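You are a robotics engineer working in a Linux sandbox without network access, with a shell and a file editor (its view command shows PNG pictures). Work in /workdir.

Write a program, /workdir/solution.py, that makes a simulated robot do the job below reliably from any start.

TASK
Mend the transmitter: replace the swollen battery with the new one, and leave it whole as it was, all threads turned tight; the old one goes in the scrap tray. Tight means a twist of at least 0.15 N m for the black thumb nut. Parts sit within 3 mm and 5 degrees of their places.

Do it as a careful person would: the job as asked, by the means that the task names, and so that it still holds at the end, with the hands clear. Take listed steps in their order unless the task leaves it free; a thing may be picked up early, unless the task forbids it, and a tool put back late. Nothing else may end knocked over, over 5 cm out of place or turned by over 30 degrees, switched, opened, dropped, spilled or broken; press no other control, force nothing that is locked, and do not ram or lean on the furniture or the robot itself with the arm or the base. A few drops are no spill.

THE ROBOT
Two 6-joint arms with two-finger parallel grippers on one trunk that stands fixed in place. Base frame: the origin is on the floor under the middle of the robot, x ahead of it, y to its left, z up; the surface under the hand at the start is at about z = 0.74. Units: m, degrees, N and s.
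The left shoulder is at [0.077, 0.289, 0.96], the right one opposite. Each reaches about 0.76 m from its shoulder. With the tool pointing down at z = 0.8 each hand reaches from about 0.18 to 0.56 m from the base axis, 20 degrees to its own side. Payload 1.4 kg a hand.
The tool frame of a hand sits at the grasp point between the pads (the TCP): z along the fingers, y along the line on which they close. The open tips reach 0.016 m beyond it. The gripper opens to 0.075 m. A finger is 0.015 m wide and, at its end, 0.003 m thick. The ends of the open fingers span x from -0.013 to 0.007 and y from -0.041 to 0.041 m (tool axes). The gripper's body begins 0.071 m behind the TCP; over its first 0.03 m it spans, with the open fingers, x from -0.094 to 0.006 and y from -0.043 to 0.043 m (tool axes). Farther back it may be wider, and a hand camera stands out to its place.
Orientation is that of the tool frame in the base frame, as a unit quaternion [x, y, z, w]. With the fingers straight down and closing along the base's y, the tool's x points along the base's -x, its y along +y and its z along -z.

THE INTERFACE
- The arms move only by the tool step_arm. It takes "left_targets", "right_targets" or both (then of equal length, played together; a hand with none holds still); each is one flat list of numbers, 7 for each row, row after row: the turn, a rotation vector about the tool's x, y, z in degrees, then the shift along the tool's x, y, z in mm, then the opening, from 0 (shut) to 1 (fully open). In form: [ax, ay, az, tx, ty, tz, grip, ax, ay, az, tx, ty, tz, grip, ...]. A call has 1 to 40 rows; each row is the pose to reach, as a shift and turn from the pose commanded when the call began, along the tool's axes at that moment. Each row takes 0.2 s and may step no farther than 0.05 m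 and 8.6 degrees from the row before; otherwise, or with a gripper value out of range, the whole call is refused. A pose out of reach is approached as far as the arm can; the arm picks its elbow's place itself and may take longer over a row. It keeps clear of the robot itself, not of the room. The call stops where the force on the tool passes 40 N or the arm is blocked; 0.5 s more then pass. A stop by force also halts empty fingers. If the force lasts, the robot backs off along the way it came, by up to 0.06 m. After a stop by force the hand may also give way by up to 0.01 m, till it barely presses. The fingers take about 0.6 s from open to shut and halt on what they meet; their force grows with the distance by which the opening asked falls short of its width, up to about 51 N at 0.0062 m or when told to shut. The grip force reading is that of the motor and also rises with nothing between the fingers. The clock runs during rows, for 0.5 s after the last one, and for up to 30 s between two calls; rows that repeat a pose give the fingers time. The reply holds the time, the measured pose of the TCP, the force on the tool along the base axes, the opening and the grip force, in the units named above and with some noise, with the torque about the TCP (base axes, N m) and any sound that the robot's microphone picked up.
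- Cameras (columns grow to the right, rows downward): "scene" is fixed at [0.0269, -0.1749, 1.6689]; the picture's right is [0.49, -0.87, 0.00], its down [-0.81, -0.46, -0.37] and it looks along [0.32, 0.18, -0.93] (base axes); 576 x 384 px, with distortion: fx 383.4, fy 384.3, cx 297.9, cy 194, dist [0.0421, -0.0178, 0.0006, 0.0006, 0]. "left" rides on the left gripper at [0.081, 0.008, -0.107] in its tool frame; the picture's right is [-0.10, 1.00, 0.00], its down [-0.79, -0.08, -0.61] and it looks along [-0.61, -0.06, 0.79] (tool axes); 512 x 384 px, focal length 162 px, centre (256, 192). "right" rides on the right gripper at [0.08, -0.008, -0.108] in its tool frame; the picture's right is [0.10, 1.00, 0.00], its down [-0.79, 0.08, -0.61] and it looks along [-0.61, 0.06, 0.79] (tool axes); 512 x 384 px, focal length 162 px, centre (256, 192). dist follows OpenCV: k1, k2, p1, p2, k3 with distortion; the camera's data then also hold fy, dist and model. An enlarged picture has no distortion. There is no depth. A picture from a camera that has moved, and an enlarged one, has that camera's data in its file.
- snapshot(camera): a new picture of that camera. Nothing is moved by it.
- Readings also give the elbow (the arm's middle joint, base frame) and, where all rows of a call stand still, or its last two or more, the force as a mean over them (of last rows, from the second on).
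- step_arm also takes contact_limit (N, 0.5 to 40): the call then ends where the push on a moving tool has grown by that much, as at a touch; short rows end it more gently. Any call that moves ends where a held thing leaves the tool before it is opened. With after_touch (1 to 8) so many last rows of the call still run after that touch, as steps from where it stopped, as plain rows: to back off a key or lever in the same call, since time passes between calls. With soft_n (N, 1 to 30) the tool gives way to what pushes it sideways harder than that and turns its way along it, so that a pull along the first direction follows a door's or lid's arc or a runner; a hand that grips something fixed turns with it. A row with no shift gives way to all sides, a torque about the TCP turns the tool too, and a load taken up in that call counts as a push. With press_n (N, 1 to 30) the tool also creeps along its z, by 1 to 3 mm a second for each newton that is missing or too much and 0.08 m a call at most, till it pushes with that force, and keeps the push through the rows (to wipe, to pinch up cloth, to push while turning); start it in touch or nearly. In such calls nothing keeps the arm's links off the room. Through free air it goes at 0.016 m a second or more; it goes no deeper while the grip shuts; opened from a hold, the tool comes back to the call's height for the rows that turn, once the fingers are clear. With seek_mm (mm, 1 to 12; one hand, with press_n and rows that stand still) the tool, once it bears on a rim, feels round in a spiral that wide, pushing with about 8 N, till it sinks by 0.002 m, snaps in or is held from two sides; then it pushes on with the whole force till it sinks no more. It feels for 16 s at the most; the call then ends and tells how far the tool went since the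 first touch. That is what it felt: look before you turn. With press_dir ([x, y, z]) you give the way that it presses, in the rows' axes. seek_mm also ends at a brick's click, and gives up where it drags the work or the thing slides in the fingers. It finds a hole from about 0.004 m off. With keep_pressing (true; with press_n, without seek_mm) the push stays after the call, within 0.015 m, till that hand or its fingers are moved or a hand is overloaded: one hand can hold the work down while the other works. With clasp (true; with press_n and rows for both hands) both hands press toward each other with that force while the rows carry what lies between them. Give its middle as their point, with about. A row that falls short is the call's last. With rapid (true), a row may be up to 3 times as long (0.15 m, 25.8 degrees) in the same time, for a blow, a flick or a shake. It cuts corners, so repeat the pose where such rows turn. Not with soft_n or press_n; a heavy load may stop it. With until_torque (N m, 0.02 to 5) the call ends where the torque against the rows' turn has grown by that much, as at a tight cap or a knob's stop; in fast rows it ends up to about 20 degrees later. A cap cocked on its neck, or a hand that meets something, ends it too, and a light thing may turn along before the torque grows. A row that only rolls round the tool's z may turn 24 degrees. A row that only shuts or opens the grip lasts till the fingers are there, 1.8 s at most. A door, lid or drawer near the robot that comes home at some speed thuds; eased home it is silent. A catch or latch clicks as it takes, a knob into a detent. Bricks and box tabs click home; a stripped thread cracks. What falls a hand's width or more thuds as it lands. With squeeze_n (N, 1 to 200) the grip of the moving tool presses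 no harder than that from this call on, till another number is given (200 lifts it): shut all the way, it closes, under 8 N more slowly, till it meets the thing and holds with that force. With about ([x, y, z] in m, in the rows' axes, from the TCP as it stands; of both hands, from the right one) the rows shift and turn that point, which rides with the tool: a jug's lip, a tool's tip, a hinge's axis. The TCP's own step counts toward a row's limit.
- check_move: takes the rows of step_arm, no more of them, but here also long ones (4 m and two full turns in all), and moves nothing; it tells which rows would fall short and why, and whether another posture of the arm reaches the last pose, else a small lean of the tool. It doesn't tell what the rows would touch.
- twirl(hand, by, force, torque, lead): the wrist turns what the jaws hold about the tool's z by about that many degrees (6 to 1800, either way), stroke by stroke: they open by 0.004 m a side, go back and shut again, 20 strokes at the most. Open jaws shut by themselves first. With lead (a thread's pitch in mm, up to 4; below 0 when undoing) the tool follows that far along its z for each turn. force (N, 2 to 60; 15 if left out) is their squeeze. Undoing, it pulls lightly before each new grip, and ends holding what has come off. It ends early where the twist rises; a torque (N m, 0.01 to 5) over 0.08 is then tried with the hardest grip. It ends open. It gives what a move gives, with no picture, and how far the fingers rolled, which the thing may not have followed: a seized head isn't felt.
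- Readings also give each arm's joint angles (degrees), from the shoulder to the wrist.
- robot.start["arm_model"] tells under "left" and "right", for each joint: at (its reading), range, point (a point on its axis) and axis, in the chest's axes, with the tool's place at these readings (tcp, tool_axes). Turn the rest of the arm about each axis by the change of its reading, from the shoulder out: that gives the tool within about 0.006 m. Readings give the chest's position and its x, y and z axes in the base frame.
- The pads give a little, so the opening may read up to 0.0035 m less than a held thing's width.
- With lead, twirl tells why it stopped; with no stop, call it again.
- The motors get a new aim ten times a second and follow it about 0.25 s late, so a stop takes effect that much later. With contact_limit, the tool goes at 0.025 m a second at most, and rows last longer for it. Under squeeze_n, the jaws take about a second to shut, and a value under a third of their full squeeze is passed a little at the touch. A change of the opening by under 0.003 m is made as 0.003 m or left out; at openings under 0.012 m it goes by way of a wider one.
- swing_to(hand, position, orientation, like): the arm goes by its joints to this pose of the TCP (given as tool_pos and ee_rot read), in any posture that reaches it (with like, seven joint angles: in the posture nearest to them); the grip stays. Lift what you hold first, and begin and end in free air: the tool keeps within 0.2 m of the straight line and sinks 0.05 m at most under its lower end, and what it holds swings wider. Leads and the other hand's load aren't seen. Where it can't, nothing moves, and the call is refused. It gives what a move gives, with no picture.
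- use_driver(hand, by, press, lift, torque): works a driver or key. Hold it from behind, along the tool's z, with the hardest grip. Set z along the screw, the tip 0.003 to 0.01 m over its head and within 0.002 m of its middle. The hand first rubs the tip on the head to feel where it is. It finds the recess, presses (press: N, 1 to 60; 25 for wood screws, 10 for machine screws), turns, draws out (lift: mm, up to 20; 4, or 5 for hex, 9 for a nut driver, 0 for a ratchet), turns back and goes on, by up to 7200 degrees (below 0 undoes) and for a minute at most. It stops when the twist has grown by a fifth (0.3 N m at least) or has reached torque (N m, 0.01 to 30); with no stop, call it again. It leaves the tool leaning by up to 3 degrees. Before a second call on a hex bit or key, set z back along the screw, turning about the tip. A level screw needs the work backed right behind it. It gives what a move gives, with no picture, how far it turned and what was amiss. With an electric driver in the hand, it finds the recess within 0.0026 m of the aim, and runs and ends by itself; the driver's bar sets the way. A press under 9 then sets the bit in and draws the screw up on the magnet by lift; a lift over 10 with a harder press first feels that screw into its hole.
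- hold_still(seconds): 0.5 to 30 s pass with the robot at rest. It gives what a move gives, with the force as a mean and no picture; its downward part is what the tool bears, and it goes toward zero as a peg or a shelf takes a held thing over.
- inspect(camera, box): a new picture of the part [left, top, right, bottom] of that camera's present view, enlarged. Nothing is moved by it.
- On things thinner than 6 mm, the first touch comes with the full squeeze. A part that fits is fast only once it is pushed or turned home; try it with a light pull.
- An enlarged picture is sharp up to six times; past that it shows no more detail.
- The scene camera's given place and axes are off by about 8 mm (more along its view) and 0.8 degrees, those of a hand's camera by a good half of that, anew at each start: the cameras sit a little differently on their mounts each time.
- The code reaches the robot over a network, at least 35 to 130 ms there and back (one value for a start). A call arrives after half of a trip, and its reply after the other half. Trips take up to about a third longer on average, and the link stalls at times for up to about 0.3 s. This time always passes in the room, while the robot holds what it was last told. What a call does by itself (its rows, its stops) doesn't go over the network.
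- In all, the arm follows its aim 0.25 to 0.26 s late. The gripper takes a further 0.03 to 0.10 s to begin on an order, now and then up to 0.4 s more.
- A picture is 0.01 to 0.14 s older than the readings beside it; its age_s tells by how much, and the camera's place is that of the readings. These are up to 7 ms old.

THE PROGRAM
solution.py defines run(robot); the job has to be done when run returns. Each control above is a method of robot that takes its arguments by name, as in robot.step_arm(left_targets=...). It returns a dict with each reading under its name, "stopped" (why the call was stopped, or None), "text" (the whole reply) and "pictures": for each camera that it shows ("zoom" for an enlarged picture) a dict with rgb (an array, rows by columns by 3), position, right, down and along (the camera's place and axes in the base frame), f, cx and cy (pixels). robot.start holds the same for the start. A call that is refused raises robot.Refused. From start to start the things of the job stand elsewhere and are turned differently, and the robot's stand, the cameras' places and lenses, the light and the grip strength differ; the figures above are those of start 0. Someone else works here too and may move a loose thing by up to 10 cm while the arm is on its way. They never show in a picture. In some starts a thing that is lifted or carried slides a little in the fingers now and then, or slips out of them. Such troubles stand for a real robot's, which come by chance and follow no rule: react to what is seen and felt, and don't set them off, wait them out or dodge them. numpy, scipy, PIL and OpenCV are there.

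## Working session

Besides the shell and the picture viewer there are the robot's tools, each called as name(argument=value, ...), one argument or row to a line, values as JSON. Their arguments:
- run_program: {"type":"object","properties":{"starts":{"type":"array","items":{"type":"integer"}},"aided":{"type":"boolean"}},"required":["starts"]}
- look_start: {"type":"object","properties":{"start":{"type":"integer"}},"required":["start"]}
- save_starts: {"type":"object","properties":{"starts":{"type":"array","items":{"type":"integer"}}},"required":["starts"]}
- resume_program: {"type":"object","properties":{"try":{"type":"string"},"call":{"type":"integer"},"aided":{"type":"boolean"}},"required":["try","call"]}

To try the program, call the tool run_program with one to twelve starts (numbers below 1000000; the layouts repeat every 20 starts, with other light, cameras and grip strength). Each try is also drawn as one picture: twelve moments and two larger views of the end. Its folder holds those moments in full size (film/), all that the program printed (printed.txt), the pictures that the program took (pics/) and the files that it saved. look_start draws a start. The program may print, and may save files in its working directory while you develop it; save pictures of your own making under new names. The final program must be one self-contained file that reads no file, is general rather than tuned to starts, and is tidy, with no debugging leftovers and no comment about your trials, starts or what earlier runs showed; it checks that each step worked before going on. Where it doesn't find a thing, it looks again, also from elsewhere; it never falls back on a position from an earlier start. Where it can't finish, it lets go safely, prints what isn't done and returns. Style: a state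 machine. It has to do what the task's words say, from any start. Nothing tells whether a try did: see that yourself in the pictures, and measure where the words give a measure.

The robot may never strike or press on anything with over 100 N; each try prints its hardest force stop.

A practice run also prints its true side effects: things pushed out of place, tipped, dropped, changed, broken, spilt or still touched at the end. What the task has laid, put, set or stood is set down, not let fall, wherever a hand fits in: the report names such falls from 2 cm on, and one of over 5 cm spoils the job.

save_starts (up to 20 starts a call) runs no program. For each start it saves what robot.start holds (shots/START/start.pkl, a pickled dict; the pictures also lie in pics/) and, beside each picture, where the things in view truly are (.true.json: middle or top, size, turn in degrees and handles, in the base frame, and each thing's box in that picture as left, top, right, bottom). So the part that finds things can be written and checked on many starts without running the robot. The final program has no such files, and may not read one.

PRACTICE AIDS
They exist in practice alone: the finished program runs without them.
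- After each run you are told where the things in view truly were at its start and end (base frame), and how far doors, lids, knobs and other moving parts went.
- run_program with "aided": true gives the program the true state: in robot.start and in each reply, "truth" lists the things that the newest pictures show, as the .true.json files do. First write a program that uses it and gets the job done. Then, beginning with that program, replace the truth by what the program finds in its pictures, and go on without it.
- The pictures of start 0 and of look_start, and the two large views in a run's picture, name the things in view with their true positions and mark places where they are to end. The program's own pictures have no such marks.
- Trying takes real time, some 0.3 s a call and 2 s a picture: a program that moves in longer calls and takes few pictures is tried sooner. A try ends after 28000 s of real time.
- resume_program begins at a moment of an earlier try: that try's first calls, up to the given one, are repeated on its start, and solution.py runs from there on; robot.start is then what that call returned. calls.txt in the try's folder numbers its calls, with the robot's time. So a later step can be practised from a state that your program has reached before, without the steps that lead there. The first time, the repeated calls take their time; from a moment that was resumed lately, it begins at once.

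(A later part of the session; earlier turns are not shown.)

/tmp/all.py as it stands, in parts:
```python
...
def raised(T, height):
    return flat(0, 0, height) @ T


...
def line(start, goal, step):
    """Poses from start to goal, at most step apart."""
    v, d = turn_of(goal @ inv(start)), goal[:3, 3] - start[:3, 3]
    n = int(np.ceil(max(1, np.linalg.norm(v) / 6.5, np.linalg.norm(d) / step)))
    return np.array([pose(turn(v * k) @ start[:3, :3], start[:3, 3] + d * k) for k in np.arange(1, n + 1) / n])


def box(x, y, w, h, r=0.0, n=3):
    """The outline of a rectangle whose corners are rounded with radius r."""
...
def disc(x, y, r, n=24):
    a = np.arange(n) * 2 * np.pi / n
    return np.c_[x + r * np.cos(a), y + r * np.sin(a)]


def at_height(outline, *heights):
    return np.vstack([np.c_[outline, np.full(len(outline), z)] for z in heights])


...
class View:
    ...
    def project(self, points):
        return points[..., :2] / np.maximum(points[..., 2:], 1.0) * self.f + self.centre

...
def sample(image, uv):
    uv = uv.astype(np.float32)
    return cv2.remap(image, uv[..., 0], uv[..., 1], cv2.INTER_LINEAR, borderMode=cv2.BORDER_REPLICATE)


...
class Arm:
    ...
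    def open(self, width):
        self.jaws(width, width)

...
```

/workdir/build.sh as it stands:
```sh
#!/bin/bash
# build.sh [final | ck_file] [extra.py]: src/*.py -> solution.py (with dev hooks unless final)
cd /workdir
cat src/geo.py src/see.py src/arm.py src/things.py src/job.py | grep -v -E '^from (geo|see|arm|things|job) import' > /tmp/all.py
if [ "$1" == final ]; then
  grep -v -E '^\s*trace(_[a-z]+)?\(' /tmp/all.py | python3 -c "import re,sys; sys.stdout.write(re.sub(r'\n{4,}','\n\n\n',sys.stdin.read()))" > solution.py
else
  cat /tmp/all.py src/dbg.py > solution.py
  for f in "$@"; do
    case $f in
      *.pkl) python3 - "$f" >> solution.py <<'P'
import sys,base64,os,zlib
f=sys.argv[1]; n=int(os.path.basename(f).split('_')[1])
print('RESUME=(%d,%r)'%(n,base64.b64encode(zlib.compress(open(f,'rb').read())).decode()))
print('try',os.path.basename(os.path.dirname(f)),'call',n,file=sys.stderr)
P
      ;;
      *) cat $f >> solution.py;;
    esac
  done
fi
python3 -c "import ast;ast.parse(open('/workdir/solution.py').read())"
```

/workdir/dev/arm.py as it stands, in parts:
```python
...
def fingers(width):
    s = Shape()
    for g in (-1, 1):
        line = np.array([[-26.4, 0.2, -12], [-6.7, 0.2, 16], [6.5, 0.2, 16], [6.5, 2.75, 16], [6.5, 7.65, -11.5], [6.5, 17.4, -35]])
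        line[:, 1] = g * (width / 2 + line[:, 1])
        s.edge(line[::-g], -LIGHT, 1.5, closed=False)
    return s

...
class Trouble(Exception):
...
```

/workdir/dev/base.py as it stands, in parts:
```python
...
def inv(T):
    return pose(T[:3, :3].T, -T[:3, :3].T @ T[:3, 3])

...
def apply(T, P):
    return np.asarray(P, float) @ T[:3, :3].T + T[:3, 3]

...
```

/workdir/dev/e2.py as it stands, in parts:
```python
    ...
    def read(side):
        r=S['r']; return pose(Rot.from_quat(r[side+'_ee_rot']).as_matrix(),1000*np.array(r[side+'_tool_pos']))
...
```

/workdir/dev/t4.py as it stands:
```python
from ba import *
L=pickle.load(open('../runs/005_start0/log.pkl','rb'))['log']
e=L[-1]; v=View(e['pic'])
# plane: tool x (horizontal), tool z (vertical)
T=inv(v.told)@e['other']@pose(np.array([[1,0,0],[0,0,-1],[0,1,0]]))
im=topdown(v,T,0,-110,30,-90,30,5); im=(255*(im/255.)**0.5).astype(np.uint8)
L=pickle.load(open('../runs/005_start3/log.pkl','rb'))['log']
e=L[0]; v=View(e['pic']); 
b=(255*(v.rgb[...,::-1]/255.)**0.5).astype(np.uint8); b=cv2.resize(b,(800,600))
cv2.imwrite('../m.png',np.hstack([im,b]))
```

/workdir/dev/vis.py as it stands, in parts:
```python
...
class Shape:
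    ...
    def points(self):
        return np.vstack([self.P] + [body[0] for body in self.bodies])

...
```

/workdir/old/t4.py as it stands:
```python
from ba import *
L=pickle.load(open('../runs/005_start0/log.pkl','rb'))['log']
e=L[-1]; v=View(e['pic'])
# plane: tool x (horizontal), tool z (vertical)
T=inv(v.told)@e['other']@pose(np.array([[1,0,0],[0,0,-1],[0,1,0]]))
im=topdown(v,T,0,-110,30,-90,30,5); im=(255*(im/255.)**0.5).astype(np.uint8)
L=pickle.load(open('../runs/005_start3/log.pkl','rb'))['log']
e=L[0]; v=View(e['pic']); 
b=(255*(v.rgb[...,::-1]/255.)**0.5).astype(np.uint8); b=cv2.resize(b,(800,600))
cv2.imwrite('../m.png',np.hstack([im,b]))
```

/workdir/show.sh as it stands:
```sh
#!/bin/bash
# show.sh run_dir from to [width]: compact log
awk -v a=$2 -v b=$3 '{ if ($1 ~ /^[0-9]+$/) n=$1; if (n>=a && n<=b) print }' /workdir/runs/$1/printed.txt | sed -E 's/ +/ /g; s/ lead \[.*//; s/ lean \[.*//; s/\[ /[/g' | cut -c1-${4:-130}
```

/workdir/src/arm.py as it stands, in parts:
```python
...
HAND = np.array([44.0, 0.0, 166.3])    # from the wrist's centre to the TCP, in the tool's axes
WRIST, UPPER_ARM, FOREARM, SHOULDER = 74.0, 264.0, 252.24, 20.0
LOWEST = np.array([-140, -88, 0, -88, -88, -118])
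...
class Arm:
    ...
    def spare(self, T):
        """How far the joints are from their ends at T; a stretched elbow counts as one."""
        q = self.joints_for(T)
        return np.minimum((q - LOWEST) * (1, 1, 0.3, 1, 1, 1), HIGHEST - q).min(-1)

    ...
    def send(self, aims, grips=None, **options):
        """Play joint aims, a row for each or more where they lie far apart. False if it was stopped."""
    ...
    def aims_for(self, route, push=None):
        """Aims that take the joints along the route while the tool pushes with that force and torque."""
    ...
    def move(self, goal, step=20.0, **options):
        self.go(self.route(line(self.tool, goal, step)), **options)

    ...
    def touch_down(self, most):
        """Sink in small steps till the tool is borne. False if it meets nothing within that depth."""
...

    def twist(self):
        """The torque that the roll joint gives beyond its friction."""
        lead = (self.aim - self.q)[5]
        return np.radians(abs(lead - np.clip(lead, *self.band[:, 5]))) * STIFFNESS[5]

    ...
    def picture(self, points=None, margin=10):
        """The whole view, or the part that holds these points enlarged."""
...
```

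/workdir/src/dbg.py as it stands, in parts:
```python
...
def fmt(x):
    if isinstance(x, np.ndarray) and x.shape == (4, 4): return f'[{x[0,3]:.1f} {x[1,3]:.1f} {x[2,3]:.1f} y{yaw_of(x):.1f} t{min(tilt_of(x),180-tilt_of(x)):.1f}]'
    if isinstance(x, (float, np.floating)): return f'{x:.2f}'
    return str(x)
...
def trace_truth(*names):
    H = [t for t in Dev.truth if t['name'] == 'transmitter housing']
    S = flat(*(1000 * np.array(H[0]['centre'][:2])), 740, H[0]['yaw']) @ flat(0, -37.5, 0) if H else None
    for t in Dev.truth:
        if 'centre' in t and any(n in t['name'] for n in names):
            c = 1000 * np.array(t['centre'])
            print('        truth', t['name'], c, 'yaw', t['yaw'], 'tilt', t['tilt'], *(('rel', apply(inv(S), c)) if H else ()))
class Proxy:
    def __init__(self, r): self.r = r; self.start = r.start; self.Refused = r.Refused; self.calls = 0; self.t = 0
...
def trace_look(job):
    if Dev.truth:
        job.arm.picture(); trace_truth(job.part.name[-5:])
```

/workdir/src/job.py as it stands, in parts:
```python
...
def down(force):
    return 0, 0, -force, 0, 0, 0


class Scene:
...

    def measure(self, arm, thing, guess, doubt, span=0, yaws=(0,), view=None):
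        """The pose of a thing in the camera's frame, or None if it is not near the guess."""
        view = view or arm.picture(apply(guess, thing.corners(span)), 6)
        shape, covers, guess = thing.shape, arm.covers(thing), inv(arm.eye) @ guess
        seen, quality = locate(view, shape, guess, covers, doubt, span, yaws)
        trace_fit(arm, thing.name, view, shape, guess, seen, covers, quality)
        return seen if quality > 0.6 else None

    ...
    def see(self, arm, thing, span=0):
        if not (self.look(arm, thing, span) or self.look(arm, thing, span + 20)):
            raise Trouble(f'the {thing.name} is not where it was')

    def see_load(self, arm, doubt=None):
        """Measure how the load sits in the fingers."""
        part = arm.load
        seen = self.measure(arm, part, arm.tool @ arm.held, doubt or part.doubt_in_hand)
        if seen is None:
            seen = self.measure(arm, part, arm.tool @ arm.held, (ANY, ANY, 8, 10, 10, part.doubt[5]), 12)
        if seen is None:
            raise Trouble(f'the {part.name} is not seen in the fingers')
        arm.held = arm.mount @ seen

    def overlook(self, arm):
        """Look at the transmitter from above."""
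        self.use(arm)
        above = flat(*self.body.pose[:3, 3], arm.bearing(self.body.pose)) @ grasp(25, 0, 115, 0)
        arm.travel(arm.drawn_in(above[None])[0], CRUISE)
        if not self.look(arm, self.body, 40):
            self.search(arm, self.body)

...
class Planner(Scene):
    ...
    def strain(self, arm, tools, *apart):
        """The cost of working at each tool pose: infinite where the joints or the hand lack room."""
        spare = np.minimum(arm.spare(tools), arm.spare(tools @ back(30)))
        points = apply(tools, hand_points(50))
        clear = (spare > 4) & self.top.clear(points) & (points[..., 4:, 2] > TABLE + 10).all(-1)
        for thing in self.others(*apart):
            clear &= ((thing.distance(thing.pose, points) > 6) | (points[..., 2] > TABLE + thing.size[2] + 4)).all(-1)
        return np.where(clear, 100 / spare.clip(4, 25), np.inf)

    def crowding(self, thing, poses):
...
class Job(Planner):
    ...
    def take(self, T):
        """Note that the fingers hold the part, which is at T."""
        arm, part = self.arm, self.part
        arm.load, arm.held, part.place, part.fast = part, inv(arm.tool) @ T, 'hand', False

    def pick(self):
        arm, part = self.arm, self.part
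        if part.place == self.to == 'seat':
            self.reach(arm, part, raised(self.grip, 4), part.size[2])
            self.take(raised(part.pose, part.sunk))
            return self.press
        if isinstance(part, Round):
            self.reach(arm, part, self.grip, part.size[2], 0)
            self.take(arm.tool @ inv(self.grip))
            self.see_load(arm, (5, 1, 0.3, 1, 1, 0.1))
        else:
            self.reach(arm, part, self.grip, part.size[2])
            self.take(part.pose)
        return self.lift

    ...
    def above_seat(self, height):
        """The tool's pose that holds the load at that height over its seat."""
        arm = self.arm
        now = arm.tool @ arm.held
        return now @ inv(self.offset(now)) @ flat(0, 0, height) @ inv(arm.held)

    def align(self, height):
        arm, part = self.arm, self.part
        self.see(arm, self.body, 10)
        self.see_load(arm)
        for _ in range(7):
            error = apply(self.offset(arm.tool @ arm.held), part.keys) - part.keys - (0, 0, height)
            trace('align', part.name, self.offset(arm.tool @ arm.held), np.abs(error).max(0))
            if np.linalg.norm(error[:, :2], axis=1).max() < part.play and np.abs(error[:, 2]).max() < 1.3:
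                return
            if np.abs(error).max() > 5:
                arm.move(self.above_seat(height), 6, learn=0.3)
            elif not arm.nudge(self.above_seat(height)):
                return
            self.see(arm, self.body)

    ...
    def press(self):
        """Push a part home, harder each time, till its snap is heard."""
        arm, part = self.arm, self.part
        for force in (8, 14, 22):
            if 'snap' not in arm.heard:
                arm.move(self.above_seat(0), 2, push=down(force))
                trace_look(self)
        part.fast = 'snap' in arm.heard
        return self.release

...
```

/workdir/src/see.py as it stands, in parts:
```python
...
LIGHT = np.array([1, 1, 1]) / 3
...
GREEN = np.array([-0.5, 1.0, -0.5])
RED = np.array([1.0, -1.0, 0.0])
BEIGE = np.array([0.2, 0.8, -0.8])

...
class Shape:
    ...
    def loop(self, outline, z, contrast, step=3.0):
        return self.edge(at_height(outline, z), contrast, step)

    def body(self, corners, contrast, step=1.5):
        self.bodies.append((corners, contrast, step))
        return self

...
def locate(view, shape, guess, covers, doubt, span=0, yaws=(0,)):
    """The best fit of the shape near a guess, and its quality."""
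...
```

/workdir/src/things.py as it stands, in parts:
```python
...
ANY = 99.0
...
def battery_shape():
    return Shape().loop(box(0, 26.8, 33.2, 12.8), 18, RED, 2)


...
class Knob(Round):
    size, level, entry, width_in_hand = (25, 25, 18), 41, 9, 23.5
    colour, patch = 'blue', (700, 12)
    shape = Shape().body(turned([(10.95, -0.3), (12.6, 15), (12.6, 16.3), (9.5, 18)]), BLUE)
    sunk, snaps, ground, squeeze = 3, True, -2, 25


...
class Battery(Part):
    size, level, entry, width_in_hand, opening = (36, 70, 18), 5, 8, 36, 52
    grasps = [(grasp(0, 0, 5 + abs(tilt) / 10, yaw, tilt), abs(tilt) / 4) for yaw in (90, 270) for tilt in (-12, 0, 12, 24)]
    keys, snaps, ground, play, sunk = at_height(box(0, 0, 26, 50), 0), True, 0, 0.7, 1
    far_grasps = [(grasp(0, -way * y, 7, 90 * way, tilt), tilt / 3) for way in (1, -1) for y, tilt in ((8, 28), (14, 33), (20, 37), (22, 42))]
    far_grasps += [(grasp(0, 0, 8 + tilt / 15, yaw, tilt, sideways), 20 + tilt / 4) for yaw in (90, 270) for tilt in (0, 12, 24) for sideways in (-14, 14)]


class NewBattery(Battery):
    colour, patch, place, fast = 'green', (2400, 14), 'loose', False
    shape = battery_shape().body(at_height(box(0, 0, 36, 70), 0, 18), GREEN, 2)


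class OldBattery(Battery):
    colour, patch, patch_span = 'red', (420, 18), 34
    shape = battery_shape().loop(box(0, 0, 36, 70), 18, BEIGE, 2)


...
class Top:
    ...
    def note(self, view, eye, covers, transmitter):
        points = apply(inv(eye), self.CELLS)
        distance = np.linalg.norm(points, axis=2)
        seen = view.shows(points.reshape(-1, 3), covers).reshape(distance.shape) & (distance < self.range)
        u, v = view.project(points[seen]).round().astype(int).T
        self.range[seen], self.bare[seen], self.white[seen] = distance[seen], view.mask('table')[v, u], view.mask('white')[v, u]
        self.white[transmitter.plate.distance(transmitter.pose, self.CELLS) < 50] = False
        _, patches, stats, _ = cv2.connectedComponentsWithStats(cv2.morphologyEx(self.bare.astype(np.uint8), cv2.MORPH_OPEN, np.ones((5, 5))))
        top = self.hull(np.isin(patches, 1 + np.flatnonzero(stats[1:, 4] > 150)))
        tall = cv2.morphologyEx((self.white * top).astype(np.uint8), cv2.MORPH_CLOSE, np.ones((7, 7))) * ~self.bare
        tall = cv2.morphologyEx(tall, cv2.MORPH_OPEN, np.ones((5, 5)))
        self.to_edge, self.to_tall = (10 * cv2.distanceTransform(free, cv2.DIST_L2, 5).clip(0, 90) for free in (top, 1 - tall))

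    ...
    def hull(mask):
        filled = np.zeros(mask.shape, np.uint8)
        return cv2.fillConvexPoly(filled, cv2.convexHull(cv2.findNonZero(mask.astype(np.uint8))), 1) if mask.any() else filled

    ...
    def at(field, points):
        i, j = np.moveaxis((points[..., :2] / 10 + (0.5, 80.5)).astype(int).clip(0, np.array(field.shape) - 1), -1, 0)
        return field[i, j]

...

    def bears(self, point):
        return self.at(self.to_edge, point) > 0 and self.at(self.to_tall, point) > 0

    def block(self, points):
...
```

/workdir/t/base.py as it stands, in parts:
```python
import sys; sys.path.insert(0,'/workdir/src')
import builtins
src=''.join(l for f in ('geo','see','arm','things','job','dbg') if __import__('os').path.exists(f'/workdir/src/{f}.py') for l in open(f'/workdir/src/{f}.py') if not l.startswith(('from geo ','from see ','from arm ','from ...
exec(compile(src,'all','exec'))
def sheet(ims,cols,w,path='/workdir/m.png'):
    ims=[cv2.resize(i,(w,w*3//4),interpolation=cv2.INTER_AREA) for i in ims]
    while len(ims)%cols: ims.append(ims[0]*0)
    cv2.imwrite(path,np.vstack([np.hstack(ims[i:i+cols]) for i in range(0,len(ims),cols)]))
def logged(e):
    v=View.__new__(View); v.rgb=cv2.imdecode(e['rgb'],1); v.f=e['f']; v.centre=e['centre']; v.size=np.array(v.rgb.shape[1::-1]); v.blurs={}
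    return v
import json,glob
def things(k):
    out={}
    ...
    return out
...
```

View /workdir/m.png

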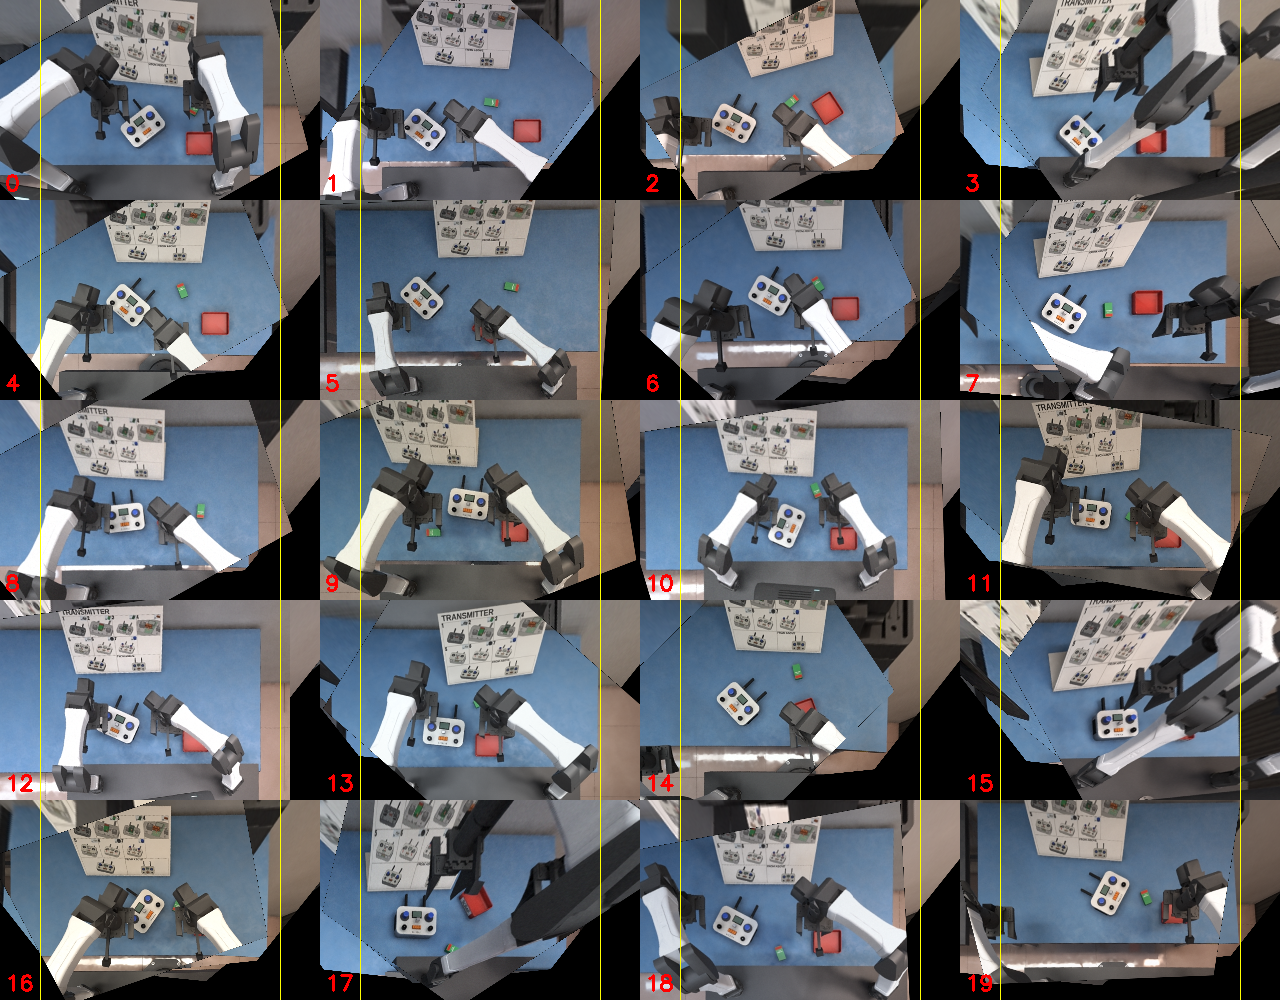

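```bash
cd /workdir
cat > t/t7.py <<'E'
from base import *
L=pickle.load(open('/workdir/runs/020_start18/log.pkl','rb'))
ims=[]
for e in L:
    if e['call'] in (257,275,277,284,310,321):
        V=logged(e); X,Y=np.meshgrid(np.arange(-24,24,.1),np.arange(42,-42,-.1))
        uv=V.project(apply(e['T'],np.stack([X,Y,X*0+18],-1).reshape(-1,3))).reshape(*X.shape,2)
        im=sample(V.rgb,uv)[...,::-1].copy()
        for y in range(-40,41,5): cv2.line(im,(0,420-y*10),(12 if y%10 else 25,420-y*10),(0,255,255))
        for x in range(-20,21,5): cv2.line(im,(240+x*10,0),(240+x*10,12 if x%10 else 25),(0,255,255))
        cv2.rectangle(im,(60,70),(420,770),(255,255,0))
        ims.append(cv2.resize(im,None,fx=.5,fy=.5,interpolation=cv2.INTER_AREA))
cv2.imwrite('/workdir/m.png',np.hstack(ims))
E
cd t && python3 t7.py
```

```text
(no output)
```

View /workdir/m.png

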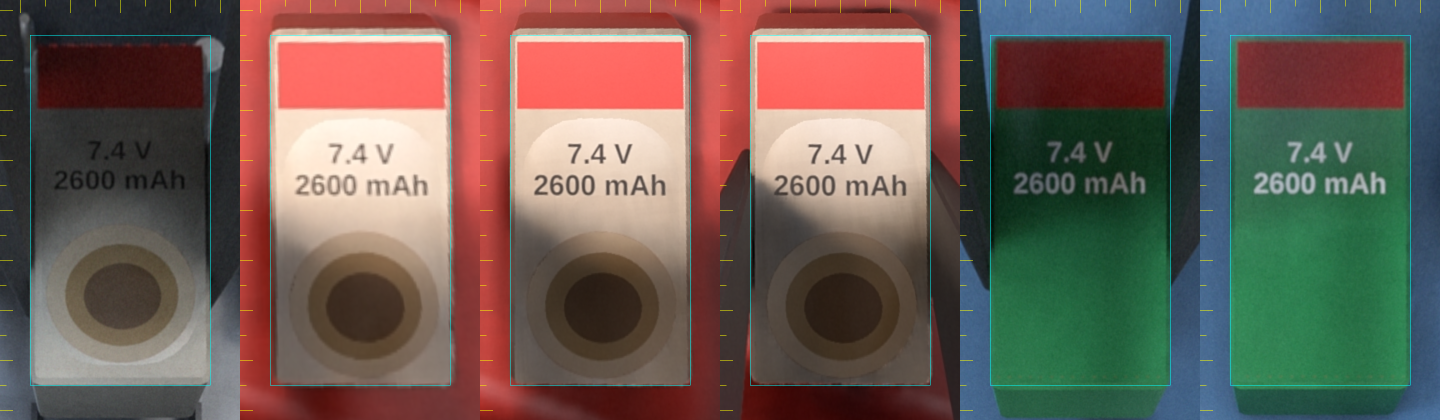

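```bash
cd /workdir && python3 - <<'E'
p='/workdir/src/things.py'; s=open(p).read()
s=s.replace("box(0, 26.8, 33.2, 12.8), 18, RED, 2)","box(0, 26.9, 33.2, 13.2), 18, RED, 2)")
s=s.replace("battery_shape().body(at_height(box(0, 0, 36, 70), 0, 18), GREEN, 2)","battery_shape().body(np.vstack([at_height(box(0, 0, 34, 68), 0, 18), at_height(box(0, 0, 36, 70, 1.5, 1), 1, 17)]), GREEN, 2)")
s=s.replace("battery_shape().loop(box(0, 0, 36, 70), 18, BEIGE, 2)","battery_shape().loop(box(0, 0, 36, 70, 1.5, 1), 17, BEIGE, 3).loop(disc(0, -19.9, 11.2) * (1, 0.91), 19.3, -LIGHT)")
s=s.replace("""        top = self.hull(np.isin(patches, 1 + np.flatnonzero(stats[1:, 4] > 150)))
""","""        top = self.hull(np.isin(patches, 1 + np.flatnonzero(stats[1:, 4] > 150))) * (self.CELLS[..., 0] > MOUNT[0] - 10)
""")
s=s.replace("""        return self.at(self.to_edge, point) > 0 and self.at(self.to_tall, point) > 0
""","""        return (self.at(self.to_edge, points) > 0) & (self.at(self.to_tall, points) > 0)
""").replace("def bears(self, point):","def bears(self, points):")
open(p,'w').write(s)
p='/workdir/src/see.py'; s=open(p).read()
s=s.replace("BEIGE = np.array([0.2, 0.8, -0.8])","BEIGE = np.array([0.0, 1.0, -0.75])")
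open(p,'w').write(s)
p='/workdir/src/arm.py'; s=open(p).read()
s=s.replace("WRIST, UPPER_ARM,","MOUNT = (160, 865)                     # the front and the top of the plate that carries the arms\nWRIST, UPPER_ARM,",1)
s=s.replace('''    def twist(self):''','''    def press(self, force):
        """Push straight down from where the tool is, and ease off again."""
        self.send(self.aims_for([self.q], (0, 0, -force, 0, 0, 0)) * 2)
        self.send(self.aims_for([self.q]))

    def twist(self):''')
open(p,'w').write(s)
p='/workdir/src/job.py'; s=open(p).read()
s=s.replace("""        return np.where(clear, 100 / spare.clip(4, 25), np.inf)
""","""        clear &= (self.top.bears(points) | (np.abs(points[..., 1]) < 560)).all(-1)
        off_mount = np.maximum(points[..., 0] - MOUNT[0], points[..., 2] - MOUNT[1])
        clear &= off_mount[..., :-4].min(-1) > 5
        return np.where(clear, 100 / spare.clip(4, 25) + (20 - off_mount.min(-1)).clip(0) / 4, np.inf)
""")
s=s.replace('''    def measure(self, arm, thing, guess, doubt, span=0, yaws=(0,), view=None):''','''    def measure(self, arm, thing, guess, doubt, span=0, yaws=(0,), view=None):''')
old=s[s.index("    def see_load(self"):s.index("    def overlook")]
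s=s.replace(old,'''    def see_load(self, arm, doubt=None):
        """Measure how the load sits in the fingers. False if it is not made out."""
        part = arm.load
        seen = self.measure(arm, part, arm.tool @ arm.held, doubt or part.doubt_in_hand)
        if seen is None:
            seen = self.measure(arm, part, arm.tool @ arm.held, (ANY, ANY, 8, 10, 10, part.doubt[5]), 12)
        if seen is not None:
            arm.held = arm.mount @ seen
        return seen is not None

''')
s=s.replace("""        self.see(arm, self.body, 10)
        self.see_load(arm)
        for _ in range(7):
""","""        self.see(arm, self.body, 10)
        if not self.see_load(arm):
            raise Trouble(f'the {part.name} is not made out in the fingers')
        for _ in range(10):
""")
s=s.replace("""        for force in (8, 14, 22):
            if 'snap' not in arm.heard:
                arm.move(self.above_seat(0), 2, push=down(force))
                trace_look(self)
""","""        arm.touch_down(6)
        for force in part.forces:
            if 'snap' not in arm.heard:
                arm.press(force)
                trace_look(self)
""")
s=s.replace("self.take(raised(part.pose, part.sunk))","self.take(part.pose)")
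open(p,'w').write(s)
p='/workdir/src/things.py'; s=open(p).read()
s=s.replace("    sunk, snaps, ground, squeeze = 3, True, -2, 25\n","    sunk, snaps, ground, squeeze, forces = 3, True, -2, 25, (8, 14, 20, 26)\n")
s=s.replace("True, 0, 0.7, 1\n","True, 0, 0.7, 1\n    forces = (16, 22, 28)\n")
s=s.replace("colour, patch, place, fast = 'green', (2400, 14), 'loose', False","colour, patch, place, fast, squeeze = 'green', (2400, 14), 'loose', False, 200")
open(p,'w').write(s)
p='/workdir/src/dbg.py'; s=open(p).read()
s=s.replace("job.arm.picture(); trace_truth(job.part.name[-5:])","job.arm.picture(); trace_truth(job.part.name.split()[0] if 'batt' in job.part.name else job.part.name[-5:])")
s=s.replace("        if 'centre' in t and any(n in t['name'] for n in names):\n            c = 1000 * np.array(t['centre'])\n","        if 'centre' in t and any(n in t['name'] for n in names):\n            c = 1000 * np.array(t['centre'])\n            if H and len(names) == 1 and np.abs(apply(inv(S), c)[:2]).max() > 100: continue\n")
open(p,'w').write(s)
E
cat > t/t7.py <<'E'
from base import *
L=pickle.load(open('/workdir/runs/020_start18/log.pkl','rb'))
for e in L:
    if 'battery' in e['name'] and e['call']<402:
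        sh=(NewBattery if 'new' in e['name'] else OldBattery).shape
        T,q=locate(logged(e),sh,e['T'],e['covers'],(99,99,8,5,5,99))
        W=e['tool']@e['mount']
        print(e['call'],f"{e['quality']:.2f} {q:.2f}",fmt(W@e['T']),fmt(W@T))
E
cd t && python3 t7.py; python3 t4.py 2>&1 | tail -30 | cut -c1-200
```

```text
257 0.77 0.85 [351.7 322.1 763.5 y-116.2 t2.1] [351.5 322.1 763.7 y-116.0 t1.4]
260 0.76 0.87 [285.1 -112.6 777.1 y105.3 t0.4] [285.0 -112.5 777.1 y105.4 t1.2]
267 0.59 0.81 [279.7 -118.0 743.9 y105.1 t4.3] [281.2 -117.7 745.9 y105.9 t1.9]
268 0.60 0.77 [279.9 -118.2 744.3 y105.5 t4.2] [281.6 -117.8 746.4 y106.0 t2.0]
275 0.84 0.90 [277.7 -111.3 740.1 y107.6 t2.6] [277.5 -110.6 740.9 y108.2 t1.7]
277 0.74 0.92 [277.6 -111.3 740.1 y107.9 t2.5] [277.7 -110.9 740.8 y108.2 t1.7]
284 0.88 0.96 [276.7 -111.6 750.4 y107.9 t1.1] [276.5 -111.4 751.3 y108.2 t1.2]
286 0.69 0.86 [281.4 -120.9 778.0 y104.7 t0.5] [281.4 -120.8 779.0 y104.7 t0.6]
295 0.68 0.89 [278.8 -119.8 740.8 y104.6 t2.6] [278.8 -119.5 741.5 y104.7 t1.9]
298 0.88 0.86 [227.5 107.0 738.8 y-71.5 t0.8] [227.0 106.8 739.3 y-71.5 t1.6]
300 0.82 0.91 [227.6 107.6 740.2 y-71.6 t0.3] [227.5 107.5 740.8 y-71.6 t0.4]
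306 0.58 0.67 [228.7 106.7 755.1 y-71.3 t1.7] [228.3 106.6 755.5 y-71.3 t0.5]
307 0.60 0.64 [228.8 106.6 754.9 y-71.4 t1.4] [228.5 106.5 755.3 y-71.4 t0.5]
310 0.89 0.96 [301.5 579.1 773.6 y0.2 t0.4] [301.5 578.5 774.4 y0.2 t0.3]
317 0.95 0.99 [298.9 580.1 741.4 y0.0 t0.4] [298.9 579.6 742.2 y-0.0 t0.6]
319 0.91 0.91 [298.8 580.5 738.7 y-0.0 t2.0] [298.9 579.8 739.6 y0.0 t0.5]
321 0.95 0.98 [299.9 578.4 740.6 y-0.1 t1.8] [299.9 577.8 741.7 y-0.1 t1.9]
329 0.93 1.00 [299.6 581.2 755.8 y0.2 t0.3] [299.6 580.6 756.6 y0.1 t0.3]
331 0.74 0.90 [348.6 323.4 790.9 y-116.3 t0.8] [348.2 323.6 791.1 y-116.4 t0.7]
335 0.86 0.89 [348.9 324.0 759.6 y-116.1 t1.0] [348.3 324.6 760.4 y-116.0 t0.6]
364 0.84 0.88 [350.2 323.1 745.5 y-116.7 t0.2] [349.9 323.3 746.0 y-116.7 t0.2]
383 0.86 0.87 [350.4 323.4 745.1 y-116.3 t0.2] [349.7 323.8 746.2 y-116.3 t0.2]
     relay [340.0 80.0 740.0 y150.0 t0.0]
   0 plan new battery seat 14.80 left [-0.0 -0.0 21.0 y-90.0 t0.0] seat
   cpu 2.1
---- 15
   0 labour [np.float64(5.7), np.float64(20.1)]
   0 plan swollen battery tray 10.72 right [-0.0 -0.0 21.0 y-90.0 t0.0] tray
   0 plan new battery seat 35.84 right [-0.0 -6.5 22.0 y-90.0 t24.0] seat
   cpu 2.0
---- 16
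   0 labour [np.float64(inf), np.float64(inf)]
   0 workplace 33.37 left [368.0 146.0 740.0 y-35.0 t0.0]
   0 plan swollen battery tray 16.18 right [-0.0 -6.5 22.0 y-90.0 t24.0] tray
   0 plan new battery seat 33.71 left [0.0 6.5 22.0 y90.0 t24.0] seat
   cpu 3.4
---- 17
   0 labour [np.float64(4.0), np.float64(inf)]
   0 plan swollen battery tray 13.12 left [-0.0 -0.0 21.0 y-90.0 t0.0] tray
   0 plan new battery seat 14.46 left [-0.0 -0.0 21.0 y-90.0 t0.0] seat
   cpu 1.2
---- 18
   0 labour [np.float64(4.0), np.float64(inf)]
   0 plan swollen battery tray 9.89 left [-0.0 -0.0 21.0 y-90.0 t0.0] tray
   0 plan new battery seat 17.59 left [0.0 3.3 21.9 y-90.0 t12.0] seat
   cpu 1.3
---- 19
   0 labour [np.float64(inf), np.float64(inf)]
   0 workplace 46.95 left [362.0 170.0 740.0 y-28.0 t0.0]
   0 plan swollen battery tray 17.42 right [-0.0 -6.5 22.0 y-90.0 t24.0] tray
   0 plan new battery seat 25.09 right [-0.0 -6.5 22.0 y-90.0 t24.0] seat
   cpu 2.0
```

```bash
cd /workdir && python3 t/t4.py 2>&1 | grep -i -E "trouble|error|no way" ; cat > x/stop.py <<'E'
STOP = lambda job, name: job.troubles >= 2 or job.errands > 26
E
./build.sh x/stop.py
```

```text
(no output)
```

run_program(
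  starts=[18,13,8,0],
  aided=true,
)

```text
start 18: the program ran to its end; ended at 633 s after 524 calls; force stops 0; side effects: rc face is still touched; picture: runs/021_start18/film.png
truly, at the start (base frame, m): transmitter housing middle [0.39, 0.302, 0.766], turned -117.0 degrees; screen board middle [0.357, 0.32, 0.774], turned -117.0 degrees; orange key pad middle [0.329, 0.334, 0.776], turned -117.0 degrees; white face plate middle [0.357, 0.32, 0.785], turned -117.0 degrees; new battery middle [0.23, 0.106, 0.749], turned -70.0 degrees; black thumb nut middle [0.35, 0.393, 0.786], turned -117.0 degrees; black thumb nut middle [0.293, 0.283, 0.786], turned -117.0 degrees; blue stick knob middle [0.398, 0.364, 0.79], turned -117.0 degrees; blue stick knob middle [0.345, 0.261, 0.79], turned -117.0 degrees; scrap top [0.285, -0.12, 0.744], turned -90.0 degrees; scrap tray middle [0.285, -0.12, 0.754], turned -90.0 degrees; leaflet middle [0.664, 0.169, 0.873], turned -90.0 degrees
truly, at the end (base frame, m): transmitter housing middle [0.385, 0.307, 0.766], turned -113.0 degrees; screen board middle [0.35, 0.321, 0.774], turned -113.0 degrees; orange key pad middle [0.321, 0.334, 0.776], turned -113.0 degrees; white face plate middle [0.348, 0.322, 0.806], turned -113.0 degrees; black thumb nut middle [0.4, 0.122, 0.747], turned -88.0 degrees; black thumb nut middle [0.297, 0.562, 0.747], turned -113.0 degrees; blue stick knob middle [0.297, 0.18, 0.749], turned -145.0 degrees; blue stick knob middle [0.354, 0.159, 0.749], turned -110.0 degrees; swollen battery middle [0.278, -0.119, 0.753], turned 106.0 degrees; scrap top [0.285, -0.12, 0.744], turned -90.0 degrees; scrap tray middle [0.285, -0.12, 0.754], turned -90.0 degrees;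 leaflet middle [0.664, 0.169, 0.873], turned -90.0 degrees
1 -0. ] lift 1.0
 518 == insert t=630 cpu=20 face plate seat
 519     . l t632 [341.5 324.2 823.0 y155.4 t19.1] F [ 0.1 -1.4  0.5] Mz 0.05 w15.4 lead [ 0.15  0.31  0.57 -1.07 -0.44 -0.24]
 520    fit transmitter q=0.87 d [-1.  -0.2  1.7] [1.1 0.  0.4] at [350.2 321.5 741.7 y-114.1 t1.1] lean [ 0.3 -0.5 -0. ] lift 2.0
 521    fit face plate q=0.99 d [ 0. -0.  0.] [ 0. -0. -0.] at [348.2 321.0 797.7 y-114.7 t1.7] lean [ 0.8  0.5 -0. ] lift 0.5
 521 align face plate [1.2 -0.0 23.7 y-0.6 t1.7] [0.8 0.7 4.6]
 522     . l t633 [340.0 325.0 816.5 y156.0 t18.3] F [ 0.4 -0.9 -0.1] Mz -0.01 w15.4 lead [ 0.29  0.07  0.28 -0.77 -0.55  0.29]
 523    fit transmitter q=0.57 d [0.1 0.6 1. ] [0.8 0.2 0.2] at [349.3 321.8 741.0 y-113.9 t0.9] lean [ 0.8  0.5 -0. ] lift 0.5
 524    fit transmitter q=0.40 d [-15.7   0.8   2.9] [ 1.7 -0.9 -0.4] at [355.9 336.1 742.9 y-114.4 t2.0] lean [ 0.8  0.5 -0. ] lift 0.5
insert: the transmitter is not where it was
 524 == recover t=633 cpu=20 face plate seat
STOPPED

start 13: the program ran to its end; ended at 521 s after 405 calls; force stops 0; side effects: none; picture: runs/021_start13/film.png
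truly, at the start (base frame, m): transmitter housing middle [0.368, 0.163, 0.766], turned -96.0 degrees; screen board middle [0.33, 0.167, 0.774], turned -96.0 degrees; orange key pad middle [0.299, 0.171, 0.776], turned -96.0 degrees; white face plate middle [0.33, 0.167, 0.785], turned -96.0 degrees; new battery middle [0.48, -0.013, 0.749], turned -156.0 degrees; black thumb nut middle [0.297, 0.233, 0.786], turned -96.0 degrees; black thumb nut middle [0.284, 0.11, 0.786], turned -96.0 degrees; blue stick knob middle [0.352, 0.223, 0.79], turned -96.0 degrees; blue stick knob middle [0.34, 0.108, 0.79], turned -96.0 degrees; scrap top [0.268, -0.049, 0.744], turned -91.0 degrees; scrap tray middle [0.268, -0.049, 0.754], turned -91.0 degrees; leaflet middle [0.688, -0.045, 0.873], turned -82.0 degrees
truly, at the end (base frame, m): transmitter housing middle [0.361, 0.169, 0.766], turned -95.0 degrees; screen board middle [0.485, 0.354, 0.748], turned 174.0 degrees; orange key pad middle [0.488, 0.386, 0.75], turned 174.0 degrees; white face plate middle [0.318, 0.384, 0.752], turned -4.0 degrees; new battery middle [0.201, 0.557, 0.749], turned -30.0 degrees; black thumb nut middle [0.328, 0.501, 0.747], turned -78.0 degrees; black thumb nut middle [0.392, 0.501, 0.747], turned 63.0 degrees; blue stick knob middle [0.519, 0.147, 0.749], turned -97.0 degrees; blue stick knob middle [0.52, 0.231, 0.749], turned -95.0 degrees; swollen battery middle [0.267, -0.05, 0.753], turned -140.0 degrees; scrap top [0.268, -0.049, 0.744], turned -91.0 degrees; scrap tray middle [0.268, -0.049, 0.754], turned -91.0 degrees
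 1.11]
 399     . l t515 [213.6 554.6 777.3 y-115.4 t13.0] F [ 0.7  3.6 13.8] Mz 0.0 w52.1 lead [-1.93  3.98  1.78 -4.08 -6.3   1.26]
 400     . l t516 [213.7 553.9 777.3 y-115.1 t13.2] F [-1.1  1.8 12.1] Mz 0.05 w52.1 lead [-1.88  4.33  1.38 -3.68 -6.31  1.03]
 401     . l t518 [213.9 553.9 777.2 y-115.1 t13.2] F [-0.3  2.3 11. ] Mz 0.04 w52.1 lead [-1.89  4.27  1.41 -3.73 -6.22  1.  ]
 402     . l t519 [196.7 549.8 775.5 y-113.8 t16.7] F [-0.5 -0.4  0.4] Mz 0.01 w0.0 lead [-1.23  1.6   0.19 -1.98 -4.37  0.31]
 403     . l t520 [196.7 549.8 775.4 y-113.8 t16.7] F [ 0.  -0.6  0.2] Mz 0.0 w0.0 lead [-1.23  1.58  0.19 -1.96 -4.37  0.31]
 404     . l t520 [196.6 549.8 775.4 y-113.8 t16.7] F [-0.6 -0.5  0.3] Mz -0.04 w0.0 lead [-1.24  1.59  0.17 -1.96 -4.37  0.33]
 405     . l t521 [196.6 549.8 775.4 y-113.8 t16.7] F [ 0.4 -1.   0. ] Mz -0.01 w0.0 lead [-1.24  1.59  0.17 -1.96 -4.37  0.33]
pick: the fingers have missed the new battery
 405 == recover t=521 cpu=15 new battery seat
STOPPED

start 8: the program ran to its end; ended at 605 s after 473 calls; force stops 0; side effects: rc face is still touched; picture: runs/021_start8/film.png
truly, at the start (base frame, m): transmitter housing middle [0.453, 0.177, 0.766], turned -84.0 degrees; screen board middle [0.416, 0.173, 0.774], turned -84.0 degrees; orange key pad middle [0.384, 0.17, 0.776], turned -84.0 degrees; white face plate middle [0.416, 0.173, 0.785], turned -84.0 degrees; new battery middle [0.454, -0.202, 0.749], turned 85.0 degrees; black thumb nut middle [0.37, 0.23, 0.786], turned -84.0 degrees; black thumb nut middle [0.383, 0.107, 0.786], turned -84.0 degrees; blue stick knob middle [0.426, 0.232, 0.79], turned -84.0 degrees; blue stick knob middle [0.438, 0.117, 0.79], turned -84.0 degrees; scrap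 top [0.37, -0.061, 0.744], turned -73.0 degrees; scrap tray middle [0.37, -0.061, 0.754], turned -73.0 degrees; leaflet middle [0.721, 0.185, 0.873], turned -94.0 degrees
truly, at the end (base frame, m): transmitter housing middle [0.446, 0.176, 0.766], turned -85.0 degrees; screen board middle [0.408, 0.173, 0.774], turned -85.0 degrees; orange key pad middle [0.377, 0.17, 0.776], turned -85.0 degrees; white face plate middle [0.401, 0.176, 0.807], turned -85.0 degrees; black thumb nut middle [0.555, 0.338, 0.747], turned 35.0 degrees; blue stick knob middle [0.298, 0.28, 0.749], turned -89.0 degrees; swollen battery middle [0.368, -0.057, 0.753], turned -48.0 degrees; scrap top [0.366, -0.058, 0.744], turned -73.0 degrees; scrap tray middle [0.366, -0.058, 0.754], turned -73.0 degrees; leaflet middle [0.721, 0.185, 0.873], turned -94.0 degrees
467    fit transmitter q=0.96 d [0.6 0.6 1.3] [ 0.8 -0.2 -0.1] at [408.3 171.1 741.3 y-82.3 t0.8] lean [0.4 2.  0. ] lift -0.8
 467 align face plate [-0.0 0.1 20.1 y-0.1 t1.0] [0.1 0.2 0.5]
        truth white face plate [408. 173. 808.] yaw -85.0 tilt 2 rel [-0.3 -0.6 68. ]
 469     . l t604 [396.5 171.8 813.5 y-172.5 t19.4] F [ 0.9 -0.9  9.3] Mz 0.07 w15.5 lead [-0.24  1.52  1.1  -2.03  0.36  0.26]
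 469 sunk 13 3.02
        truth white face plate [404. 175. 805.] yaw -85.0 tilt 2 rel [-2.7 -4.4 65. ]
 471     . l t605 [393.3 172.8 817.0 y-172.7 t19.0] F [ 0.5  0.5 -2.2] Mz -0.06 w15.5 lead [-0.13 -1.14 -0.8   0.12  0.34  0.18]
 472    fit transmitter q=0.53 d [ 7.6 -1.9 16.2] [1.9 4.1 1.7] at [406.4 163.5 756.2 y-80.6 t4.5] lean [ 0.2  2.7 -0. ] lift -2.0
 473    fit transmitter q=0.45 d [14.2  4.   3.7] [ 2.4 -2.5  4.2] at [413.1 157.7 743.7 y-78.2 t3.5] lean [ 0.2  2.7 -0. ] lift -2.0
insert: the transmitter is not where it was
 473 == recover t=605 cpu=19 face plate seat
STOPPED

start 0: the program ran to its end; ended at 689 s after 557 calls; force stops 0; side effects: rc face is still touched; picture: runs/021_start0/film.png
truly, at the start (base frame, m): transmitter housing middle [0.392, 0.073, 0.766], turned -52.0 degrees; screen board middle [0.362, 0.05, 0.774], turned -52.0 degrees; orange key pad middle [0.337, 0.03, 0.776], turned -52.0 degrees; white face plate middle [0.362, 0.05, 0.785], turned -52.0 degrees; new battery middle [0.463, -0.201, 0.749], turned 60.0 degrees; black thumb nut middle [0.293, 0.074, 0.786], turned -52.0 degrees; black thumb nut middle [0.369, -0.024, 0.786], turned -52.0 degrees; blue stick knob middle [0.339, 0.105, 0.79], turned -52.0 degrees; blue stick knob middle [0.411, 0.014, 0.79], turned -52.0 degrees; scrap top [0.285, -0.22, 0.744], turned -90.0 degrees; scrap tray middle [0.285, -0.22, 0.754], turned -90.0 degrees; leaflet middle [0.682, 0.009, 0.873], turned -95.0 degrees
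truly, at the end (base frame, m): transmitter housing middle [0.377, 0.062, 0.766], turned -55.0 degrees; screen board middle [0.346, 0.041, 0.774], turned -55.0 degrees; orange key pad middle [0.32, 0.023, 0.776], turned -55.0 degrees; white face plate middle [0.346, 0.042, 0.801], turned -55.0 degrees; black thumb nut middle [0.259, 0.157, 0.747], turned 48.0 degrees; black thumb nut middle [0.334, 0.429, 0.747], turned 106.0 degrees; blue stick knob middle [0.48, 0.345, 0.749], turned 5.0 degrees; blue stick knob middle [0.298, 0.381, 0.749], turned 34.0 degrees; swollen battery middle [0.281, -0.222, 0.753], turned -29.0 degrees; scrap top [0.287, -0.221, 0.744], turned -90.0 degrees; scrap tray middle [0.287, -0.221, 0.754], turned -90.0 degrees; leaflet middle [0.682, 0.009, 0.873], turned -95.0 degrees
8.4 817.4 y-148.0 t19.8] F [-0.2  1.1 -1. ] Mz 0.01 w15.6 lead [-0.04  0.12  0.31 -0.04  0.34  0.05]
 551    fit transmitter q=0.98 d [ 0.1 -2.  -0.4] [-0.2  0.2 -0.2] at [349.3 51.6 739.6 y-57.9 t0.3] lean [ 2.4 -5.3 -0.4] lift 3.8
        truth white face plate [348.  42. 802.] yaw -55.0 tilt 2 rel [-0.3  2.3 62. ]
 553     . l t686 [342.9 48.1 806.2 y-148.1 t19.7] F [ 0.6  0.3 -0.1] Mz 0.04 w15.6 lead [-0.06  0.41  0.34  0.3  -0.17 -0.46]
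 553 sunk 13 -4.95
        truth white face plate [346.  42. 791.] yaw -55.0 tilt 2 rel [-1.4  0.6 51. ]
 555     . l t688 [343.8 49.0 802.4 y-148.1 t20.3] F [-0.8 -1.2  6.1] Mz 0.11 w15.6 lead [-0.02  1.57  0.76 -1.11 -0.11 -0.53]
 555 sunk 0 4.33
        truth white face plate [346.  42. 787.] yaw -55.0 tilt 2 rel [-1.4  0.6 47. ]
 557     . l t689 [343.8 48.5 817.1 y-148.1 t20.3] F [-1.  -0.8 -2.2] Mz 0.01 w15.6 lead [ 0.03 -1.11 -0.74  0.61 -0.11 -0.51]
insert: the face plate does not go in
 557 == recover t=689 cpu=23 face plate seat
STOPPED
```

```bash
cd /workdir; cat > states.sh <<'E'
#!/bin/bash
# states.sh run_prefix: errands and troubles
for d in /workdir/runs/$1*; do echo "--- $(basename $d)"; grep -E "== (approach|slide|report|finish)|^[A-Za-z_ ]+: |Error|##" $d/printed.txt | grep -v -E "heard: (pop|snap)'\]|twist|torque" | sed -E 's/ cpu=[0-9]+//; s/== approach //; s/ +/ /g; s/(stick|thumb|face|screen|key) //; s/ battery//' | cut -c1-${2:-110} | awk '/^ ?[0-9]+ t=/{printf "%s;", $0; next} {print "\n   " $0}'; echo; done
E
chmod +x states.sh; ./states.sh 021
```

```text
--- 021_start0
 25 t=39 knob table; 47 t=64 knob table; 72 t=100 nut table; 152 t=222 nut table; 238 t=363 plate table; 262 t=394 board table; 283 t=420 swollen tray; 311 t=454 new table; 332 t=482 new seat; 371 t=527 new table;
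   lift: the new sticks in the housing
 389 t=558 board seat; 445 t=605 plate seat;
   insert: the plate does not go in

--- 021_start13
 24 t=36 knob table; 46 t=60 knob table; 70 t=84 nut table; 153 t=212 nut table; 237 t=346 plate table; 256 t=373 board table; 277 t=398 swollen tray; 302 t=425 new seat;
    346 ## step_arm ["left hand out of reach, approached as far as the arm can: row 1 (row 1: the arm would meet 

    349 ## step_arm ["left hand out of reach, approached as far as the arm can: row 1 (row 1: the arm would meet 

    352 ## step_arm ["left hand out of reach, approached as far as the arm can: row 1 (row 1: the arm would meet 

    356 ## step_arm ["left hand out of reach, approached as far as the arm can: row 1 (row 1: the arm would meet 

   release: the left arm was stopped: None
 360 t=473 new table; 388 t=503 new seat;
   pick: the fingers have missed the new

--- 021_start18
 25 t=36 knob table; 47 t=61 knob table; 68 t=80 nut table; 166 t=232 nut table; 243 t=356 plate table; 259 t=381 board table; 276 t=404 swollen tray; 305 t=440 new seat;
   insert: the new does not go in
 405 t=525 new seat; 463 t=569 board seat; 501 t=608 plate seat; 505 t=613 plate seat;
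   insert: the transmitter is not where it was

--- 021_start8
 26 t=36 knob table; 50 t=61 knob table; 74 t=89 nut table; 150 t=203 nut table; 237 t=346 plate table; 256 t=371 board table; 277 t=398 swollen tray; 300 t=424 new table; 322 t=455 new seat; 361 t=499 board seat; 409 t=541 plate seat;
   insert: the transmitter is not where it was
 441 t=578 plate seat;
   insert: the transmitter is not where it was
```

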